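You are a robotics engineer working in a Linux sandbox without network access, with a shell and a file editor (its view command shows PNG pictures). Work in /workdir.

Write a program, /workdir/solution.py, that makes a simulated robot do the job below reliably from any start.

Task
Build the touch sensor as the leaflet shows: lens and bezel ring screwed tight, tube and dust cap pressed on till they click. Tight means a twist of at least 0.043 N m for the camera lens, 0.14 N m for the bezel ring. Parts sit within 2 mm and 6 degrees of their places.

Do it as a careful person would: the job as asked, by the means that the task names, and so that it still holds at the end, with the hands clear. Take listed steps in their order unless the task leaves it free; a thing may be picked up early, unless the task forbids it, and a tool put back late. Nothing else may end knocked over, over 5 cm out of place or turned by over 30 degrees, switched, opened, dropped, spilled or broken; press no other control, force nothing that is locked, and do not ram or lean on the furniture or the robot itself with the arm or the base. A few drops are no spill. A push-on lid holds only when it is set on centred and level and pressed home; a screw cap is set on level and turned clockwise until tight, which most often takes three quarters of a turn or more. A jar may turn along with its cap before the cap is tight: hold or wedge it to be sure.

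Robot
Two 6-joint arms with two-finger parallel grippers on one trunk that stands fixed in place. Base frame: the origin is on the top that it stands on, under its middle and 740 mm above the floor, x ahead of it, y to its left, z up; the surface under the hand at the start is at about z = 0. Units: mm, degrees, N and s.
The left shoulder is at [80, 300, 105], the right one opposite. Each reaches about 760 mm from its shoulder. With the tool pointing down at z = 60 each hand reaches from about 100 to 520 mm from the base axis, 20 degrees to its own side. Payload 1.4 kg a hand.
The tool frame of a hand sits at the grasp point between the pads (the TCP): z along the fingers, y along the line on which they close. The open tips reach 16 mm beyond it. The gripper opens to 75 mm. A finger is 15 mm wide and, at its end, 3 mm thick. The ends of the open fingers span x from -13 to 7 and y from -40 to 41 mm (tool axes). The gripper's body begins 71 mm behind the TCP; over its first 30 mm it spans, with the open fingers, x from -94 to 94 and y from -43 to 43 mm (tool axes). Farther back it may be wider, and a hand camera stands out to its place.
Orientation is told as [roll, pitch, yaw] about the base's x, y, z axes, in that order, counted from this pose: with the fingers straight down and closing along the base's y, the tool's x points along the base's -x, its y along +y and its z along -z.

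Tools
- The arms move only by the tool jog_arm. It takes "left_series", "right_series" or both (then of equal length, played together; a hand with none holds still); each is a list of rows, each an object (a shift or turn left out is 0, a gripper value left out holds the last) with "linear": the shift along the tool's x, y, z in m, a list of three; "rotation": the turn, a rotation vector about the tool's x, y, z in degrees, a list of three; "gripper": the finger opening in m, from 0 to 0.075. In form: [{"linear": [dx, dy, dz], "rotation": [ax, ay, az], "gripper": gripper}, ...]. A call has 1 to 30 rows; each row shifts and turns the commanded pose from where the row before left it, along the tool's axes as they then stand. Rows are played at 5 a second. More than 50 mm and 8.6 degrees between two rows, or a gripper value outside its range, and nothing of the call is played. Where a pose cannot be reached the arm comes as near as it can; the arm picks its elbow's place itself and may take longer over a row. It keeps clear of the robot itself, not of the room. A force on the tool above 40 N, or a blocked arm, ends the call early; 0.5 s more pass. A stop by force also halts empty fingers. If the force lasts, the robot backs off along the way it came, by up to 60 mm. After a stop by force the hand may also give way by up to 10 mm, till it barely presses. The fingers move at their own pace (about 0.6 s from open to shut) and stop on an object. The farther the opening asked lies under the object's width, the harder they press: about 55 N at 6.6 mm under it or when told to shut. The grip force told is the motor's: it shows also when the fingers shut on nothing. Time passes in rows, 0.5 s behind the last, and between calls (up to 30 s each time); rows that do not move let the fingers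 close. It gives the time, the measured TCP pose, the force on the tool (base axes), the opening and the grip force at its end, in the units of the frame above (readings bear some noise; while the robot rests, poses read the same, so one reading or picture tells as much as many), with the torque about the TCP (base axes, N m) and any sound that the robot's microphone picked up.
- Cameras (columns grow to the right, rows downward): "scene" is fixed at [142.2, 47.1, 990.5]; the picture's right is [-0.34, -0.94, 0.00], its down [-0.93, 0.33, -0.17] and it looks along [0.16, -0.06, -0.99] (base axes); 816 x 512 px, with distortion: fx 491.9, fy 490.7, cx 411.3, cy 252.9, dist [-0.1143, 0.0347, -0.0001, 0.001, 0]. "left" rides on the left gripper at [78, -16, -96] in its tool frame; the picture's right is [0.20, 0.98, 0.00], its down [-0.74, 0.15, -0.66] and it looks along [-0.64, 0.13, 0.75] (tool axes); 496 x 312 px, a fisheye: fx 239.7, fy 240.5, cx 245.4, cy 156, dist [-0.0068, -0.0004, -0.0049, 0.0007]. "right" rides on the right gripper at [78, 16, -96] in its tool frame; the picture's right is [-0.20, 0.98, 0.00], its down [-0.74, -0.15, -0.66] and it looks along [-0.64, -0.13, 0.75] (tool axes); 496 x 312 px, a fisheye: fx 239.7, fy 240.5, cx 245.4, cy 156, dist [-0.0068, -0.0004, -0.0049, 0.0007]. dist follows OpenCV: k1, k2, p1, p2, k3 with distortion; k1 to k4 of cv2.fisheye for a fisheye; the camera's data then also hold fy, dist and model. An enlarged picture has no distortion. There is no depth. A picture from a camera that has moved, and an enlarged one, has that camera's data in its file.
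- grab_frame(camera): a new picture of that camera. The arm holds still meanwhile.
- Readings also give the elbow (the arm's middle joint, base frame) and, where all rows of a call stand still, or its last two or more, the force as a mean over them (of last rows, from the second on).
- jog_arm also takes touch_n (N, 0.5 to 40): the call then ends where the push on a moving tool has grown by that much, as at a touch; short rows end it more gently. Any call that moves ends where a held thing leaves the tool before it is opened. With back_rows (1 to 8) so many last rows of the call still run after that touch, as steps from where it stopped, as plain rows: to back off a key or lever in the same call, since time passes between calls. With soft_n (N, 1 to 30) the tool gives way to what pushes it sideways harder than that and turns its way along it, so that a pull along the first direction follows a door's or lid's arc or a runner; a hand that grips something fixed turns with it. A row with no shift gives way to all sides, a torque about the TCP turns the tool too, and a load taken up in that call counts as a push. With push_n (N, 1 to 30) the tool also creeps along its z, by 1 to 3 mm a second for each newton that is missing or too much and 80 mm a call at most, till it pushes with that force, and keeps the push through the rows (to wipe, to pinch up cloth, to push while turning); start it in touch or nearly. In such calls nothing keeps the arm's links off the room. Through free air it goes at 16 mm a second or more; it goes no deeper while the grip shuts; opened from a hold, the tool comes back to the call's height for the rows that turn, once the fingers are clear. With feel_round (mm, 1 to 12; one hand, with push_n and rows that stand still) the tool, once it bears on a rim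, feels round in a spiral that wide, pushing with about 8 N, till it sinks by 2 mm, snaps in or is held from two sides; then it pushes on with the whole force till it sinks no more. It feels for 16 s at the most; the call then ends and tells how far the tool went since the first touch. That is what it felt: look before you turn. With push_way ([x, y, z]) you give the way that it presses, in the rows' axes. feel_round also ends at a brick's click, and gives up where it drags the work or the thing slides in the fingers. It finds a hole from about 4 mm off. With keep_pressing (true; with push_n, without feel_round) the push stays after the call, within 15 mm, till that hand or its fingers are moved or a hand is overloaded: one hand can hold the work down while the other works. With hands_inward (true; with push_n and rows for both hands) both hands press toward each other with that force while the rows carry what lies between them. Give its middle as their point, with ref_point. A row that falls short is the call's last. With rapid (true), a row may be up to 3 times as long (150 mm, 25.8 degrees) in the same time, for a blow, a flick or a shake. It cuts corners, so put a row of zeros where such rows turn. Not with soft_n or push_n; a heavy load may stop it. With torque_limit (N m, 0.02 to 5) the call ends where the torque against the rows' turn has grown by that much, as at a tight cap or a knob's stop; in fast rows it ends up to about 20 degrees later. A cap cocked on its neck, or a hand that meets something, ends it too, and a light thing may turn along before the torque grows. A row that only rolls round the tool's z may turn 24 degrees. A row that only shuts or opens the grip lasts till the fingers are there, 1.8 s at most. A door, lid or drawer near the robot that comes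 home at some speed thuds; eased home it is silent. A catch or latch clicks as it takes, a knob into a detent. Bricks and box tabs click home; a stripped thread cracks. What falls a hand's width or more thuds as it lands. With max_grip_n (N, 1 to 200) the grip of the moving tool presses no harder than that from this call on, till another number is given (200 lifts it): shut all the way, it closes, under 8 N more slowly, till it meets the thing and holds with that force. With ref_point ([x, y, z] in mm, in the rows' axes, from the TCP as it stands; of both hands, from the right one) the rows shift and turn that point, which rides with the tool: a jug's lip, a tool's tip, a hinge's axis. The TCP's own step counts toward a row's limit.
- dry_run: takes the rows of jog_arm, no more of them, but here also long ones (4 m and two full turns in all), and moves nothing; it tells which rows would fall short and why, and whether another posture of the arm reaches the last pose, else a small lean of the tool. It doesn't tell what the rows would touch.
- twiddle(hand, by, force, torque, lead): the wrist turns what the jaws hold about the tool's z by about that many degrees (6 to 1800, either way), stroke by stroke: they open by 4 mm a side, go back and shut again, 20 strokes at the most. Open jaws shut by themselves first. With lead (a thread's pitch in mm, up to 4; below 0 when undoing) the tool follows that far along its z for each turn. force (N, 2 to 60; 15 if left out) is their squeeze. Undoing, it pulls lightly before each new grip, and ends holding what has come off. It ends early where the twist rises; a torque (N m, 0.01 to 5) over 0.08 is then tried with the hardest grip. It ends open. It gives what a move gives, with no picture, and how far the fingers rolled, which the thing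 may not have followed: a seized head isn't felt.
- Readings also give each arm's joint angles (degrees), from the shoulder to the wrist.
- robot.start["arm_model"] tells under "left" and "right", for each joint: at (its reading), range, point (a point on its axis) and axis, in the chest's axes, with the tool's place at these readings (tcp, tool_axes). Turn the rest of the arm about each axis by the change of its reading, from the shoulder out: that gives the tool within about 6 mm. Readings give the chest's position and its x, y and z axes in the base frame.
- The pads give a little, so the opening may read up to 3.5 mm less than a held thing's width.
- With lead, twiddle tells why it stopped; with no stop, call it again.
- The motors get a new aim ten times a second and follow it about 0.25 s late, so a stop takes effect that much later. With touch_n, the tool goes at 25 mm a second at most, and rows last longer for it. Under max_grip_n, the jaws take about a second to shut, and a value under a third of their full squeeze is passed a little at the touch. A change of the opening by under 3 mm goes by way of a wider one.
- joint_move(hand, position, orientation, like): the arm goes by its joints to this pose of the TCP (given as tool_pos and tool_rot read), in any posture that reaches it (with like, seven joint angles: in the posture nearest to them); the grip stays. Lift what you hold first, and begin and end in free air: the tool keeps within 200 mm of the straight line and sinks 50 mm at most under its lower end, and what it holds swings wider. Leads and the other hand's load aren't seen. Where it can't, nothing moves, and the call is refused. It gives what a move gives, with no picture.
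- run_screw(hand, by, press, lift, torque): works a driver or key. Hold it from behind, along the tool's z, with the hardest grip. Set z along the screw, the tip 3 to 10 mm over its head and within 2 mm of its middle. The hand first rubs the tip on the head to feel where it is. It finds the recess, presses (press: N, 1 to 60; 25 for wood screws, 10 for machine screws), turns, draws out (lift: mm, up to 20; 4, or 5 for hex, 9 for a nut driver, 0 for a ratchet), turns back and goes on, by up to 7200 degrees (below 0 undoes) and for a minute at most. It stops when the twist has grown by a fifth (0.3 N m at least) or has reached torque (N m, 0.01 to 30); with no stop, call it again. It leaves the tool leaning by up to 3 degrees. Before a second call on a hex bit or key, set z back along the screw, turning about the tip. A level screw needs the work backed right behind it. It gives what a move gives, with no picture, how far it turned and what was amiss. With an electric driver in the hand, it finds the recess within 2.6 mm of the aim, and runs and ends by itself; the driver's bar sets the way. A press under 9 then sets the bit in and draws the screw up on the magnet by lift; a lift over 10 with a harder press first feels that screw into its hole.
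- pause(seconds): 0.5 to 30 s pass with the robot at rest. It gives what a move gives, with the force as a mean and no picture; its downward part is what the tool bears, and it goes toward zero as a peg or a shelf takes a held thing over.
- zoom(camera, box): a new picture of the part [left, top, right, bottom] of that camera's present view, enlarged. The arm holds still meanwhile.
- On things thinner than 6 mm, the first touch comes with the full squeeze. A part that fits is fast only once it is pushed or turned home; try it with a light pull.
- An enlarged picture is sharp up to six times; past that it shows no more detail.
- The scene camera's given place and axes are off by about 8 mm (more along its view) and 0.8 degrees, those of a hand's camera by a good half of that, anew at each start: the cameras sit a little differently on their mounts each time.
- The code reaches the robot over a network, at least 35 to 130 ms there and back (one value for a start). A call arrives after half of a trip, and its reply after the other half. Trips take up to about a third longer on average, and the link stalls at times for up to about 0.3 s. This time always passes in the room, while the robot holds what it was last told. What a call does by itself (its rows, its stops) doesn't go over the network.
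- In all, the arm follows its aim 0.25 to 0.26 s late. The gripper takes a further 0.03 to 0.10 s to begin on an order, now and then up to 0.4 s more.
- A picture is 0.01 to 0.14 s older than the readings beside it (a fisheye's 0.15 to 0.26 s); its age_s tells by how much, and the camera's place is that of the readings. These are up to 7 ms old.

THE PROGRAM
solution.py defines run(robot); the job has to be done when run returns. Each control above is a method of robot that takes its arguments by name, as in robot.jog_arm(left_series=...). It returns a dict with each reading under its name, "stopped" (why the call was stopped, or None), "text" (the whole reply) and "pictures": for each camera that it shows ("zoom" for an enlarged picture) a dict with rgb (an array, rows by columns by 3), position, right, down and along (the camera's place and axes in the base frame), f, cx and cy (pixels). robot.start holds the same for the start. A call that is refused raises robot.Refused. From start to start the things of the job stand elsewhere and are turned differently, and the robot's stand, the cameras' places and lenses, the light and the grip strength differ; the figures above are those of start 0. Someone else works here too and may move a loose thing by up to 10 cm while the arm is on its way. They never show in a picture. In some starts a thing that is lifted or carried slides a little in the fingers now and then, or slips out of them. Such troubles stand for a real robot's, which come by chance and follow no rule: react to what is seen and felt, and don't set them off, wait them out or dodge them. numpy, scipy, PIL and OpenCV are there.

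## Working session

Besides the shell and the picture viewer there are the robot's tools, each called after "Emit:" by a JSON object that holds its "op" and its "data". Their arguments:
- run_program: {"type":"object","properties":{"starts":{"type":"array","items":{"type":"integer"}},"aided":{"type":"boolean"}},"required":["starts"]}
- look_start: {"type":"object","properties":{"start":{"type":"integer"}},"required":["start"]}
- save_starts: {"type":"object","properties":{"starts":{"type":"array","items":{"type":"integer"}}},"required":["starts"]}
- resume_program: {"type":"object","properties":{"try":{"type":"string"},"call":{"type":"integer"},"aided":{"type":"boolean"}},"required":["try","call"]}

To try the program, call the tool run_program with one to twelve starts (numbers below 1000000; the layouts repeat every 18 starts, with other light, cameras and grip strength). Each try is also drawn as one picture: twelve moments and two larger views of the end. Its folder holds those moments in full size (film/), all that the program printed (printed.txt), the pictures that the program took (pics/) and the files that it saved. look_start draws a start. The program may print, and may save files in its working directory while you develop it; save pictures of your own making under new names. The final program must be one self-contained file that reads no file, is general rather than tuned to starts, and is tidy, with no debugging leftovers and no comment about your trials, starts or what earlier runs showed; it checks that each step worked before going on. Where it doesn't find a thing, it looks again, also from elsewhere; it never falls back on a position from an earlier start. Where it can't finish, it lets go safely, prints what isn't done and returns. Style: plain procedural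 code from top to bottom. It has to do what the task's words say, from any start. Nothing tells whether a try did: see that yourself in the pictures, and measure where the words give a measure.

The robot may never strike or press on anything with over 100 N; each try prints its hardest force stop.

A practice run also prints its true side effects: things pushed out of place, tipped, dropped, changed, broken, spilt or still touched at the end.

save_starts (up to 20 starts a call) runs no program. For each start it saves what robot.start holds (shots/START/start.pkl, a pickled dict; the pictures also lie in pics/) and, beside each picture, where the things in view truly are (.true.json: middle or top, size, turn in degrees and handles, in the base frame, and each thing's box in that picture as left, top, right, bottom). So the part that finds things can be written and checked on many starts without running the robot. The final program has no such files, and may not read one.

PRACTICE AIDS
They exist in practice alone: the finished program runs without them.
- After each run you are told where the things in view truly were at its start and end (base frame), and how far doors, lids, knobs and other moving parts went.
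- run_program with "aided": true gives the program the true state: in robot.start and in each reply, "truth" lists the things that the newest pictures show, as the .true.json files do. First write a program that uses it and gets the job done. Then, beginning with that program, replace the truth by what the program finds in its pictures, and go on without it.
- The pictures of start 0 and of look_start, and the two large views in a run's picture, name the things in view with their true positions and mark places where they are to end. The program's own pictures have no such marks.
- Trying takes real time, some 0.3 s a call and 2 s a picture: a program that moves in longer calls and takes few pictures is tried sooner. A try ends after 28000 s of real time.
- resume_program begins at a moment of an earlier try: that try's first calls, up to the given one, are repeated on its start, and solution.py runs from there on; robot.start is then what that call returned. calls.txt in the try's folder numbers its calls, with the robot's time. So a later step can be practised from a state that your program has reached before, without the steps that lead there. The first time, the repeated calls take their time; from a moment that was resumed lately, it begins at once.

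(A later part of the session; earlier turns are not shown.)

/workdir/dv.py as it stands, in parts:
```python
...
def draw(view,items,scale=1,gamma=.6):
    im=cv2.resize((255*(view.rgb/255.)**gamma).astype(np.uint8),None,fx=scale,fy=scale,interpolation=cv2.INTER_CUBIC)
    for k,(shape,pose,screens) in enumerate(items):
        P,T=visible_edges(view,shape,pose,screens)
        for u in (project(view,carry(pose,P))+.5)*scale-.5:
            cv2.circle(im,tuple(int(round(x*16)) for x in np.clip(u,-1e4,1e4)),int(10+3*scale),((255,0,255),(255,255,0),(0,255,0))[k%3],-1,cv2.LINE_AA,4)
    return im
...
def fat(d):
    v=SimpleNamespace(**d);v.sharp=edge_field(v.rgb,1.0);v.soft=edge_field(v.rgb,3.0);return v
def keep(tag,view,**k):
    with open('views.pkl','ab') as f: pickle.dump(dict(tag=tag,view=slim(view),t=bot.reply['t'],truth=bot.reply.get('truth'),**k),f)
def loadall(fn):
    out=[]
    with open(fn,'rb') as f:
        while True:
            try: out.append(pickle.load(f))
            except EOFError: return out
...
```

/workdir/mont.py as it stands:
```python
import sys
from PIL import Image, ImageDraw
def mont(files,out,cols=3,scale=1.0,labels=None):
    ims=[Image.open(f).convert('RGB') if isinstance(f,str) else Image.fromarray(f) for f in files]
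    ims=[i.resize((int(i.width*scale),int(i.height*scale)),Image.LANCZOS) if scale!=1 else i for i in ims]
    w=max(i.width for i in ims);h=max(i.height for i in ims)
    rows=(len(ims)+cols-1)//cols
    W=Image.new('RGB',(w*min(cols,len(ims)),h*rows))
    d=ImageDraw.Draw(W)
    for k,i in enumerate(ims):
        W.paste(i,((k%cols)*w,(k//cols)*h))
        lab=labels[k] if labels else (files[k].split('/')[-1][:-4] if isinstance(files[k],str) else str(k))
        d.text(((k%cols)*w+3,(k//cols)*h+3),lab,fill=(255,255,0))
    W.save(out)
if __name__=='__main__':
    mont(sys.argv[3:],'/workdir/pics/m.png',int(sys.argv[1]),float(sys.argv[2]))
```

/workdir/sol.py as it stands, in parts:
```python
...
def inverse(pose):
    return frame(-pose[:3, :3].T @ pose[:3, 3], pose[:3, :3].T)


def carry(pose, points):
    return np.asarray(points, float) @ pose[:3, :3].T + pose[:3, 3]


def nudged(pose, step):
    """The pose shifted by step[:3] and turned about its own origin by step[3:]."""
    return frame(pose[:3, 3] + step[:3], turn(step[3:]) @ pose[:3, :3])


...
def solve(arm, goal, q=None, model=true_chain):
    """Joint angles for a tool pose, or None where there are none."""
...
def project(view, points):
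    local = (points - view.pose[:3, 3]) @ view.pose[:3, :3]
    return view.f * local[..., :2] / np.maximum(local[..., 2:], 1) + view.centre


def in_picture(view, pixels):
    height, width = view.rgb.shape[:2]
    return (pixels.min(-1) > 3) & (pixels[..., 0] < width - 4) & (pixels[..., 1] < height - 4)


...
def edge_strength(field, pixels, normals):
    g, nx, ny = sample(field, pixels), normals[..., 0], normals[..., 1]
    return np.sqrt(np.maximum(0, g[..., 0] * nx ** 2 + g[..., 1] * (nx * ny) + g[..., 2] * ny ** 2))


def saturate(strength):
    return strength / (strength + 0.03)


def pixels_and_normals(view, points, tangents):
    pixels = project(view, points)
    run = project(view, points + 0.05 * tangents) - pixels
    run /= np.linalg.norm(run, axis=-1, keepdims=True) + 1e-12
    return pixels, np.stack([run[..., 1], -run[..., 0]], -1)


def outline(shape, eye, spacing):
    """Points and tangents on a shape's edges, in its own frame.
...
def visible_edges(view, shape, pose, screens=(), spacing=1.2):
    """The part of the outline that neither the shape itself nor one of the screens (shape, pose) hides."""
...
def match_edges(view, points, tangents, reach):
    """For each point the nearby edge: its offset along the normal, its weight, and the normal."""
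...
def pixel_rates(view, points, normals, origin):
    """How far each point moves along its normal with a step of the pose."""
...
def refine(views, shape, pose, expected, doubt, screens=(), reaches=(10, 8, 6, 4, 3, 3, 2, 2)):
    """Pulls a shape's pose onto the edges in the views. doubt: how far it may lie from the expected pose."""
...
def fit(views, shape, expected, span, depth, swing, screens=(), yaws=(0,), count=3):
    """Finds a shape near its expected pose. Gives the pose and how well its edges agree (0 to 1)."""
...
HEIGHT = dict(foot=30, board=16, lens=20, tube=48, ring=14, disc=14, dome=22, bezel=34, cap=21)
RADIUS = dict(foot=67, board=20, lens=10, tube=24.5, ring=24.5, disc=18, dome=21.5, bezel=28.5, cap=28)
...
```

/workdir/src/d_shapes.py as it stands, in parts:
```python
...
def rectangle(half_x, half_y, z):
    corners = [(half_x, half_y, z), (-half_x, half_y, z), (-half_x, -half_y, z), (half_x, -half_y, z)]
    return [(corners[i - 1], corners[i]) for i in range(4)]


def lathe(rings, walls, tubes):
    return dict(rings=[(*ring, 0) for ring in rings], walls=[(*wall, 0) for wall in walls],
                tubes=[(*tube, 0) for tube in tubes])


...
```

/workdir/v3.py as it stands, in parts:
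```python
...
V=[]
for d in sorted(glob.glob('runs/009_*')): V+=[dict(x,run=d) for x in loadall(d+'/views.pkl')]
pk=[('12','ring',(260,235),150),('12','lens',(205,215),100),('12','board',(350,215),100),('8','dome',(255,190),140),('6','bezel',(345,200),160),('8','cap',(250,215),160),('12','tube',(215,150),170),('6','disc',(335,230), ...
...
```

View /workdir/pics/m.png

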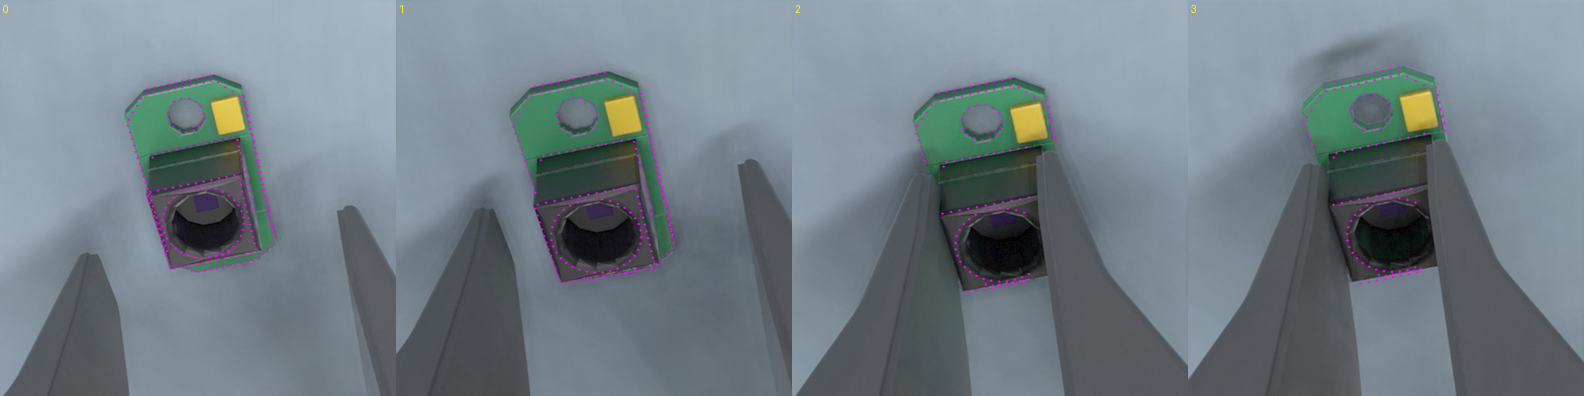

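```bash
cd /workdir && cat > bundle.py <<'E'
from dv import *
import glob
def bundle(items,make,dims,free,reaches=(6,4,3,2,2,2),sig=1.0,quiet=False):
    """items: dicts with view, pose, screens, exp, doubt"""
    dims=dict(dims);d0=dict(dims);n=len(free)
    for reach in reaches:
        H=np.eye(n)/sig**2;b=-np.array([dims[k]-d0[k] for k in free])/sig**2;keep=[];sh=make(dims)
        for it in items:
            v=fat(it['view']);pose,it['ag']=refine([v],sh,it['pose'],it['exp'],it['doubt'],it['screens'],(reach,reach));it['pose']=pose
            eye=carry(inverse(pose),v.pose[:3,3]);P,T=outline(sh,eye,1.2);S=set(map(tuple,visible_edges(v,sh,pose,it['screens'])[0]));ok=np.array([tuple(p) in S for p in P]);D=[]
            for k in free:
                for e in (1e-4,-1e-4):
                    P2=outline(make(dict(dims,**{k:dims[k]+e})),eye,1.2)[0]
                    if len(P2)==len(P):break
                D.append(((P2-P)/e)[ok]@pose[:3,:3].T if len(P2)==len(P) else 0*P[ok])
            W=carry(pose,P[ok]);off,w,nn=match_edges(v,W,T[ok]@pose[:3,:3].T,reach);Jm=pixel_rates(v,W,nn,pose[:3,3])
            Jd=np.stack([(Jm[:,:3]*d).sum(1) for d in D],1)
            ww=w/(1+(off/(0.3*reach))**2)**2/reach**2
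            A=Jm.T@(Jm*ww[:,None])+np.diag(1/np.array(it['doubt'],float)**2);B=Jm.T@(Jd*ww[:,None])
            H+=Jd.T@(Jd*ww[:,None])-B.T@np.linalg.solve(A,B);b+=Jd.T@(ww*off)-B.T@np.linalg.solve(A,Jm.T@(ww*off));keep.append((A,B))
        d=np.linalg.solve(H,b)
        for k,x in zip(free,d):dims[k]+=x
        for it,(A,B) in zip(items,keep): it['pose']=nudged(it['pose'],-np.linalg.solve(A,B@d))
    if not quiet: print({k:round(float(dims[k]),2) for k in dims},'ag',np.mean([it['ag'] for it in items]).round(3))
    return dims
def rzmap(items,solid,rmax,zmax,step=.125):
    rs=np.arange(2,rmax,step);zs=np.arange(-2,zmax,step);acc=np.zeros((len(zs),len(rs)));cnt=acc.copy()
    a=np.linspace(0,2*np.pi,36,endpoint=False)
    P=np.stack(np.broadcast_arrays(rs[None,:,None]*np.cos(a),rs[None,:,None]*np.sin(a),zs[:,None,None]),-1).astype(np.float32);T=np.c_[-np.sin(a),np.cos(a),0*a]
    for it in items:
        v=fat(it['view']);px,n=pixels_and_normals(v,carry(it['pose'],P),T@it['pose'][:3,:3].T)
        ok=in_picture(v,px);acc+=(saturate(edge_strength(v.sharp,px,n))*ok).sum(-1);cnt+=ok.sum(-1)
    m=acc/np.maximum(cnt,1);m=np.clip((m-np.percentile(m,20))/(m.max()-np.percentile(m,20)),0,1)
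    im=cv2.applyColorMap((255*m[::-1]).astype(np.uint8),cv2.COLORMAP_INFERNO)[...,::-1];k=12*step
    im=cv2.resize(im,None,fx=k,fy=k,interpolation=cv2.INTER_CUBIC).copy()
    for r in range(5,int(rmax),5): x=int((r-2)*12);cv2.line(im,(x,0),(x,6),(0,255,255));cv2.putText(im,str(r),(x-6,18),0,.35,(0,255,255))
    for z in range(0,int(zmax),5): y=int((zs[-1]-z)*12);cv2.line(im,(0,y),(6,y),(0,255,255));cv2.putText(im,str(z),(8,y+4),0,.35,(0,255,255))
    pk=np.argwhere((m==cv2.dilate(m,np.ones((7,7))))&(m>.3));pk=sorted(pk,key=lambda p:-m[tuple(p)])[:14]
    print('   peaks',[(round(float(rs[j]),1),round(float(zs[i]),1),round(float(m[i,j]),2)) for i,j in pk])
    return im
def gather(name,pats=('008','009')):
    out=[]
    for p in pats:
        for d in sorted(glob.glob(f'runs/{p}_*')): out+=[dict(x,run=d) for x in loadall(d+'/views.pkl') if x['name']==name]
    return out
E
cat > models.py <<'E'
from dv import *
D={};M={}
D['lens']=dict(r=10,zb=7.5,zt=18.6,rc=8.8,ro=6.8,ri=5.8,top=20,rs=5.1,r0=4.1)
M['lens']=lambda d:lathe([(d['r'],d['zb']),(d['r'],d['zt']),(d['ro'],d['top']),(d['ri'],d['top']),(d['r0'],0)],[(d['r'],8.5,18),(d['rs'],1.5,7)],[(0,d['r'],d['zb'],d['zt']),(0,d['ro'],8,20),(0,d['rs'],1,8),(0,d['r0'],0,8)])
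D['ring']=dict(r=24.4,top=14,zf=5,rc=19.5,rr=18.3,zr=9,rb=13.8,zb=8,rs=21.2,r0=20,z0=0)
M['ring']=lambda d:lathe([(d['r'],d['top']),(d['r'],d['zf']),(d['rc'],d['top']),(d['rb'],d['zb']),(d['rb'],d['z0']),(d['r0'],d['z0'])],[(d['r'],6,13)],[(d['rc'],d['r'],d['zf'],d['top']),(18.4,20,5,13),(d['rb'],d['r0'],0,d['zb']),(15,21,1.2,9)])
D['disc']=dict(r=18,zt=13,zb=1)
M['disc']=lambda d:lathe([(d['r'],d['zt']),(d['r'],d['zb'])],[(d['r'],2,12)],[(0,d['r'],d['zb'],d['zt'])])
D['dome']=dict(r=21.5,z0=0,zt=9.3,rc=20.6,top=10,rd=16)
M['dome']=lambda d:lathe([(d['r'],d['z0']),(d['r'],d['zt']),(d['rd'],d['top'])],[(d['r'],1,9)],[(0,d['r'],d['z0'],d['zt']),(0,15.3,0,13),(0,13,0,16),(0,10,0,19)])
D['tube']=dict(r=24,z0=0,rt=24.5,zt=40,ro=23.3,ri=21.5,top=48,rb=21.5)
M['tube']=lambda d:lathe([(d['r'],d['z0']),(d['ro'],d['top']),(d['ri'],d['top']),(d['rb'],d['z0'])],[(d['r'],1,39),(d['rt'],41,46)],[(max(d['ri'],d['rb']),d['ro'],0,48),(22,d['r'],0,47)])
D['bezel']=dict(r=28.3,z0=.5,zs=23,rn=25,zn=24,rt=24,top=34,rb=16.5,zc=33)
M['bezel']=lambda d:lathe([(d['r'],d['z0']),(d['r'],d['zs']),(d['rn'],d['zn']),(d['rt'],d['top']),(d['rb'],d['top'])],[(d['r'],1,22),(d['rn'],25,32)],[(25,d['r'],d['z0'],d['zs']),(22,d['rn'],20,33),(d['rb'],d['rt'],31,34)])
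D['cap']=dict(r=28,z0=0,zt=19.5,rt=26.5,top=21)
M['cap']=lambda d:lathe([(d['r'],d['z0']),(d['r'],d['zt']),(d['rt'],d['top'])],[(d['r'],1,19)],[(0,d['r'],d['z0'],d['zt']),(0,d['rt'],2,21)])
E
cat > v4.py <<'E'
from bundle import *
from models import *
ims=[]
FIX=dict(lens=('r','top','rc'),ring=('r','top','rr','zr','rs'),disc=('r','zt'),dome=('r','z0','rc'),tube=('r','top','zt'),bezel=('r','top','zc'),cap=('r','top'))
for name in sys.argv[1:]:
    X=gather(name);items=[]
    for x in X:
        v=fat(x['view']);side=x['tag'].startswith('side');sc=[] if side else [v.fingers]
        pose,ag=fit([v],M[name](D[name]),x['pose'],30 if side else 4,18 if side else 6,4,sc,yaws=(0,),count=6 if side else 2)
        if ag>.3: items.append(dict(view=x['view'],pose=pose,exp=x['pose'],doubt=[20,20,20,4,4,4],screens=sc,tag=x['tag']))
    print(name,len(X),len(items),sum(it['tag'].startswith('side') for it in items))
    d=bundle(items,M[name],D[name],[k for k in D[name] if k not in FIX[name]],reaches=(8,6,4,3,2,2))
    pickle.dump((d,items),open(f'/tmp/{name}.pkl','wb'))
    ims.append(rzmap([it for it in items if it['tag']!='cal2'],None,RADIUS[name]+2,HEIGHT[name]+2))
W=np.zeros((max(i.shape[0] for i in ims),sum(i.shape[1]+4 for i in ims),3),np.uint8);x=0
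for i in ims: W[:i.shape[0],x:x+i.shape[1]]=i;x+=i.shape[1]+4
cv2.imwrite('pics/m.png',W[...,::-1])
E
time python3 v4.py lens ring disc dome tube bezel cap
```

```text
lens 24 23 6
{'r': 10.0, 'zb': 7.59, 'zt': 18.47, 'rc': 8.8, 'ro': 7.04, 'ri': 5.96, 'top': 20.0, 'rs': 5.05, 'r0': 3.85} ag 0.571
   peaks [(7.0, 20.0, 1.0), (6.0, 20.0, 0.98), (8.9, 20.2, 0.71), (9.8, 18.8, 0.69), (9.5, 19.2, 0.68), (9.6, 7.0, 0.49), (10.1, 8.2, 0.46), (8.5, 16.9, 0.41), (7.9, 21.4, 0.4), (9.0, 16.1, 0.37), (8.1, 15.1, 0.34), (2.1, 4.1, 0.33), (8.1, 15.9, 0.33), (3.1, -0.1, 0.33)]
ring 22 22 6
{'r': 24.4, 'top': 14.0, 'zf': 5.49, 'rc': 19.15, 'rr': 18.3, 'zr': 9.0, 'rb': 13.92, 'zb': 8.93, 'rs': 21.2, 'r0': 19.79, 'z0': 0.65} ag 0.573
   peaks [(24.5, 13.9, 1.0), (13.9, 9.0, 0.89), (12.8, 4.9, 0.61), (12.2, 3.4, 0.59), (18.2, 13.4, 0.58), (13.2, 3.8, 0.57), (24.4, 5.2, 0.55), (14.0, 0.6, 0.54), (19.2, 14.1, 0.54), (15.6, 14.0, 0.52), (18.1, 11.8, 0.49), (17.5, 10.6, 0.48), (25.9, 12.0, 0.43), (17.6, 9.4, 0.43)]
disc 22 22 6
{'r': 18.0, 'zt': 13.0, 'zb': 0.71} ag 0.563
   peaks [(18.0, 13.0, 1.0), (18.1, 0.8, 0.62), (17.1, -0.1, 0.56), (19.9, 9.8, 0.45), (17.4, 9.9, 0.34), (16.6, 9.9, 0.32)]
dome 22 22 6
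{'r': 21.5, 'z0': 0.0, 'zt': 8.77, 'rc': 20.6, 'top': 9.92, 'rd': 16.05} ag 0.698
   peaks [(21.5, 8.8, 1.0), (20.6, 10.0, 0.88), (16.5, 11.4, 0.74), (21.6, 0.0, 0.74), (16.2, 10.1, 0.73), (16.1, 13.5, 0.69), (23.0, 6.2, 0.61), (14.2, 17.0, 0.53), (22.2, 3.5, 0.51), (19.2, -0.4, 0.45), (19.4, 1.2, 0.4), (15.4, 6.1, 0.38)]
tube 22 22 6
{'r': 24.0, 'z0': 0.93, 'rt': 24.37, 'zt': 40.0, 'ro': 23.06, 'ri': 21.33, 'top': 48.0, 'rb': 21.3} ag 0.426
   peaks [(21.4, 47.9, 1.0), (23.0, 48.0, 0.97), (22.0, 49.0, 0.84), (24.2, 45.5, 0.78), (23.4, 49.0, 0.76), (23.2, 46.0, 0.75), (24.6, 44.4, 0.75), (20.9, 46.4, 0.66), (24.9, 43.0, 0.65), (22.0, 44.6, 0.59), (23.5, -0.5, 0.48), (23.2, 41.6, 0.47), (23.9, 0.6, 0.47), (19.6, 42.6, 0.39)]
bezel 16 16 3
{'r': 28.3, 'z0': 0.25, 'zs': 23.68, 'rn': 24.78, 'zn': 24.36, 'rt': 23.99, 'top': 34.0, 'rb': 16.79, 'zc': 33.0} ag 0.526
   peaks [(16.6, 33.8, 1.0), (24.0, 34.1, 0.95), (25.0, 32.9, 0.89), (16.1, 31.4, 0.88), (28.5, 25.5, 0.84), (28.2, 26.1, 0.84), (25.6, 31.9, 0.79), (28.5, 0.2, 0.6), (29.2, 22.9, 0.56), (26.5, -0.1, 0.56), (25.5, 0.6, 0.56), (24.8, 2.1, 0.54), (29.4, 20.9, 0.52), (27.9, -1.8, 0.52)]
cap 26 26 6
{'r': 28.0, 'z0': 0.19, 'zt': 19.38, 'rt': 26.53, 'top': 21.0} ag 0.667
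   peaks [(28.0, 19.5, 1.0), (26.6, 21.1, 0.94), (28.1, 0.2, 0.59), (29.2, 6.8, 0.37), (29.9, 9.5, 0.36)]
real	3m51.999s
user	3m33.681s
sys	0m16.688s
```

View /workdir/pics/m.png

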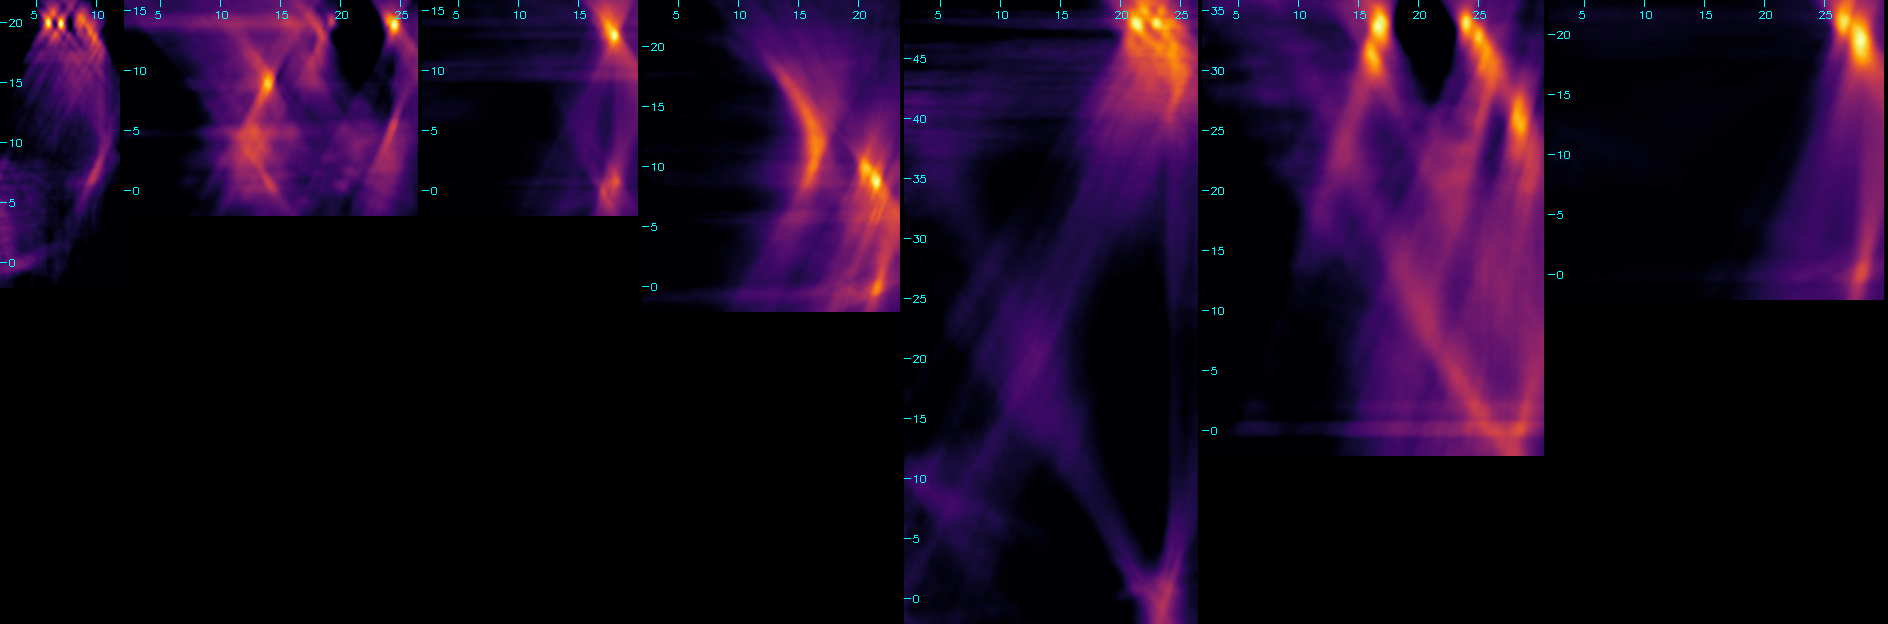

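```bash
cd /workdir && cat >> models.py <<'E'
def patch(x0,x1,y0,y1,z):
    c=[(x0,y0,z),(x1,y0,z),(x1,y1,z),(x0,y1,z)];return [(c[i-1],c[i]) for i in range(4)]
D['board']=dict(hx=18,hy=10,cx=14.3,cy=6.2,t=2.4,s=8,top=16,r1=3,r2=2.3,px=13.1,ro=6.7,ri=5.4,zi=14.7,a0=10,a1=15,b0=-9,b1=-4.6,pz=2.8,c0=-15,c1=-10,d0=5,d1=8.8,cz=3.6,z0=0)
M['board']=lambda d:dict(
        lines=[((d['cx'],s*d['hy'],z),(-d['cx'],s*d['hy'],z)) for s in (1,-1) for z in (0,d['t'])]
        +[((s*d['hx'],d['cy'],z),(s*d['hx'],-d['cy'],z)) for s in (1,-1) for z in (0,d['t'])]
        +[((s*d['hx'],t*d['cy'],z),(s*d['cx'],t*d['hy'],z)) for s in (1,-1) for t in (1,-1) for z in (0,d['t'])]
        +rectangle(d['s'],d['s'],d['top'])+rectangle(d['s'],d['s'],d['t'])+[((s*d['s'],t*d['s'],4),(s*d['s'],t*d['s'],15)) for s in (1,-1) for t in (1,-1)]
        +patch(d['a0'],d['a1'],d['b0'],d['b1'],d['pz'])+patch(d['c0'],d['c1'],d['d0'],d['d1'],d['cz']),
        rings=[(d['r1'],d['t'],d['px']),(d['r2'],d['t'],-d['px']),(d['ri'],d['zi'],0)],
        boxes=[(d['hx'],d['cy'],0,d['t']),(d['cx'],d['hy'],0,d['t']),(16.2,8.1,0,d['t']),(d['s'],d['s'],0,d['zi']-.3)],tubes=[(7,8,0,d['top'],0)])
E
cat > v5.py <<'E'
from bundle import *
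from models import *
name='board';X=gather(name);items=[]
for x in X:
    v=fat(x['view']);side=x['tag'].startswith('side');sc=[] if side else [v.fingers]
    pose,ag=fit([v],M[name](D[name]),x['pose'],30 if side else 4,18 if side else 8,4,sc,yaws=(0,),count=6 if side else 3)
    if ag>.3: items.append(dict(view=x['view'],pose=pose,exp=x['pose'],doubt=[20,20,20,4,4,4],screens=sc,tag=x['tag']))
print(len(X),len(items))
d=bundle(items,M[name],D[name],[k for k in D[name] if k not in ('hx','z0','ro')],reaches=(10,8,6,4,3,2,2))
pickle.dump((d,items),open(f'/tmp/{name}.pkl','wb'))
ims=[]
for it in items[::2][:8]:
    v=fat(it['view']);im=draw(v,[(M[name](d),it['pose'],it['screens'])],scale=3)
    c=project(v,carry(it['pose'],(0,0,7)))*3;r=int(3*v.f*24/np.linalg.norm(v.pose[:3,3]-it['pose'][:3,3]))
    ims.append(cv2.resize(cv2.getRectSubPix(im,(2*r,2*r),tuple(c)),(420,420),interpolation=cv2.INTER_AREA))
mont(ims,'pics/m.png',4)
E
time python3 v5.py
```

```text
23 22
{'hx': 18.0, 'hy': 9.8, 'cx': 15.32, 'cy': 5.9, 't': 2.14, 's': 7.75, 'top': 15.39, 'r1': 2.87, 'r2': 2.16, 'px': 12.93, 'ro': 6.7, 'ri': 5.37, 'zi': 14.49, 'a0': 9.74, 'a1': 15.2, 'b0': -9.14, 'b1': -4.44, 'pz': 3.13, 'c0': -14.72, 'c1': -9.65, 'd0': 4.94, 'd1': 8.38, 'cz': 3.17, 'z0': 0.0} ag 0.567
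real	0m35.377s
user	0m34.018s
sys	0m0.441s
```

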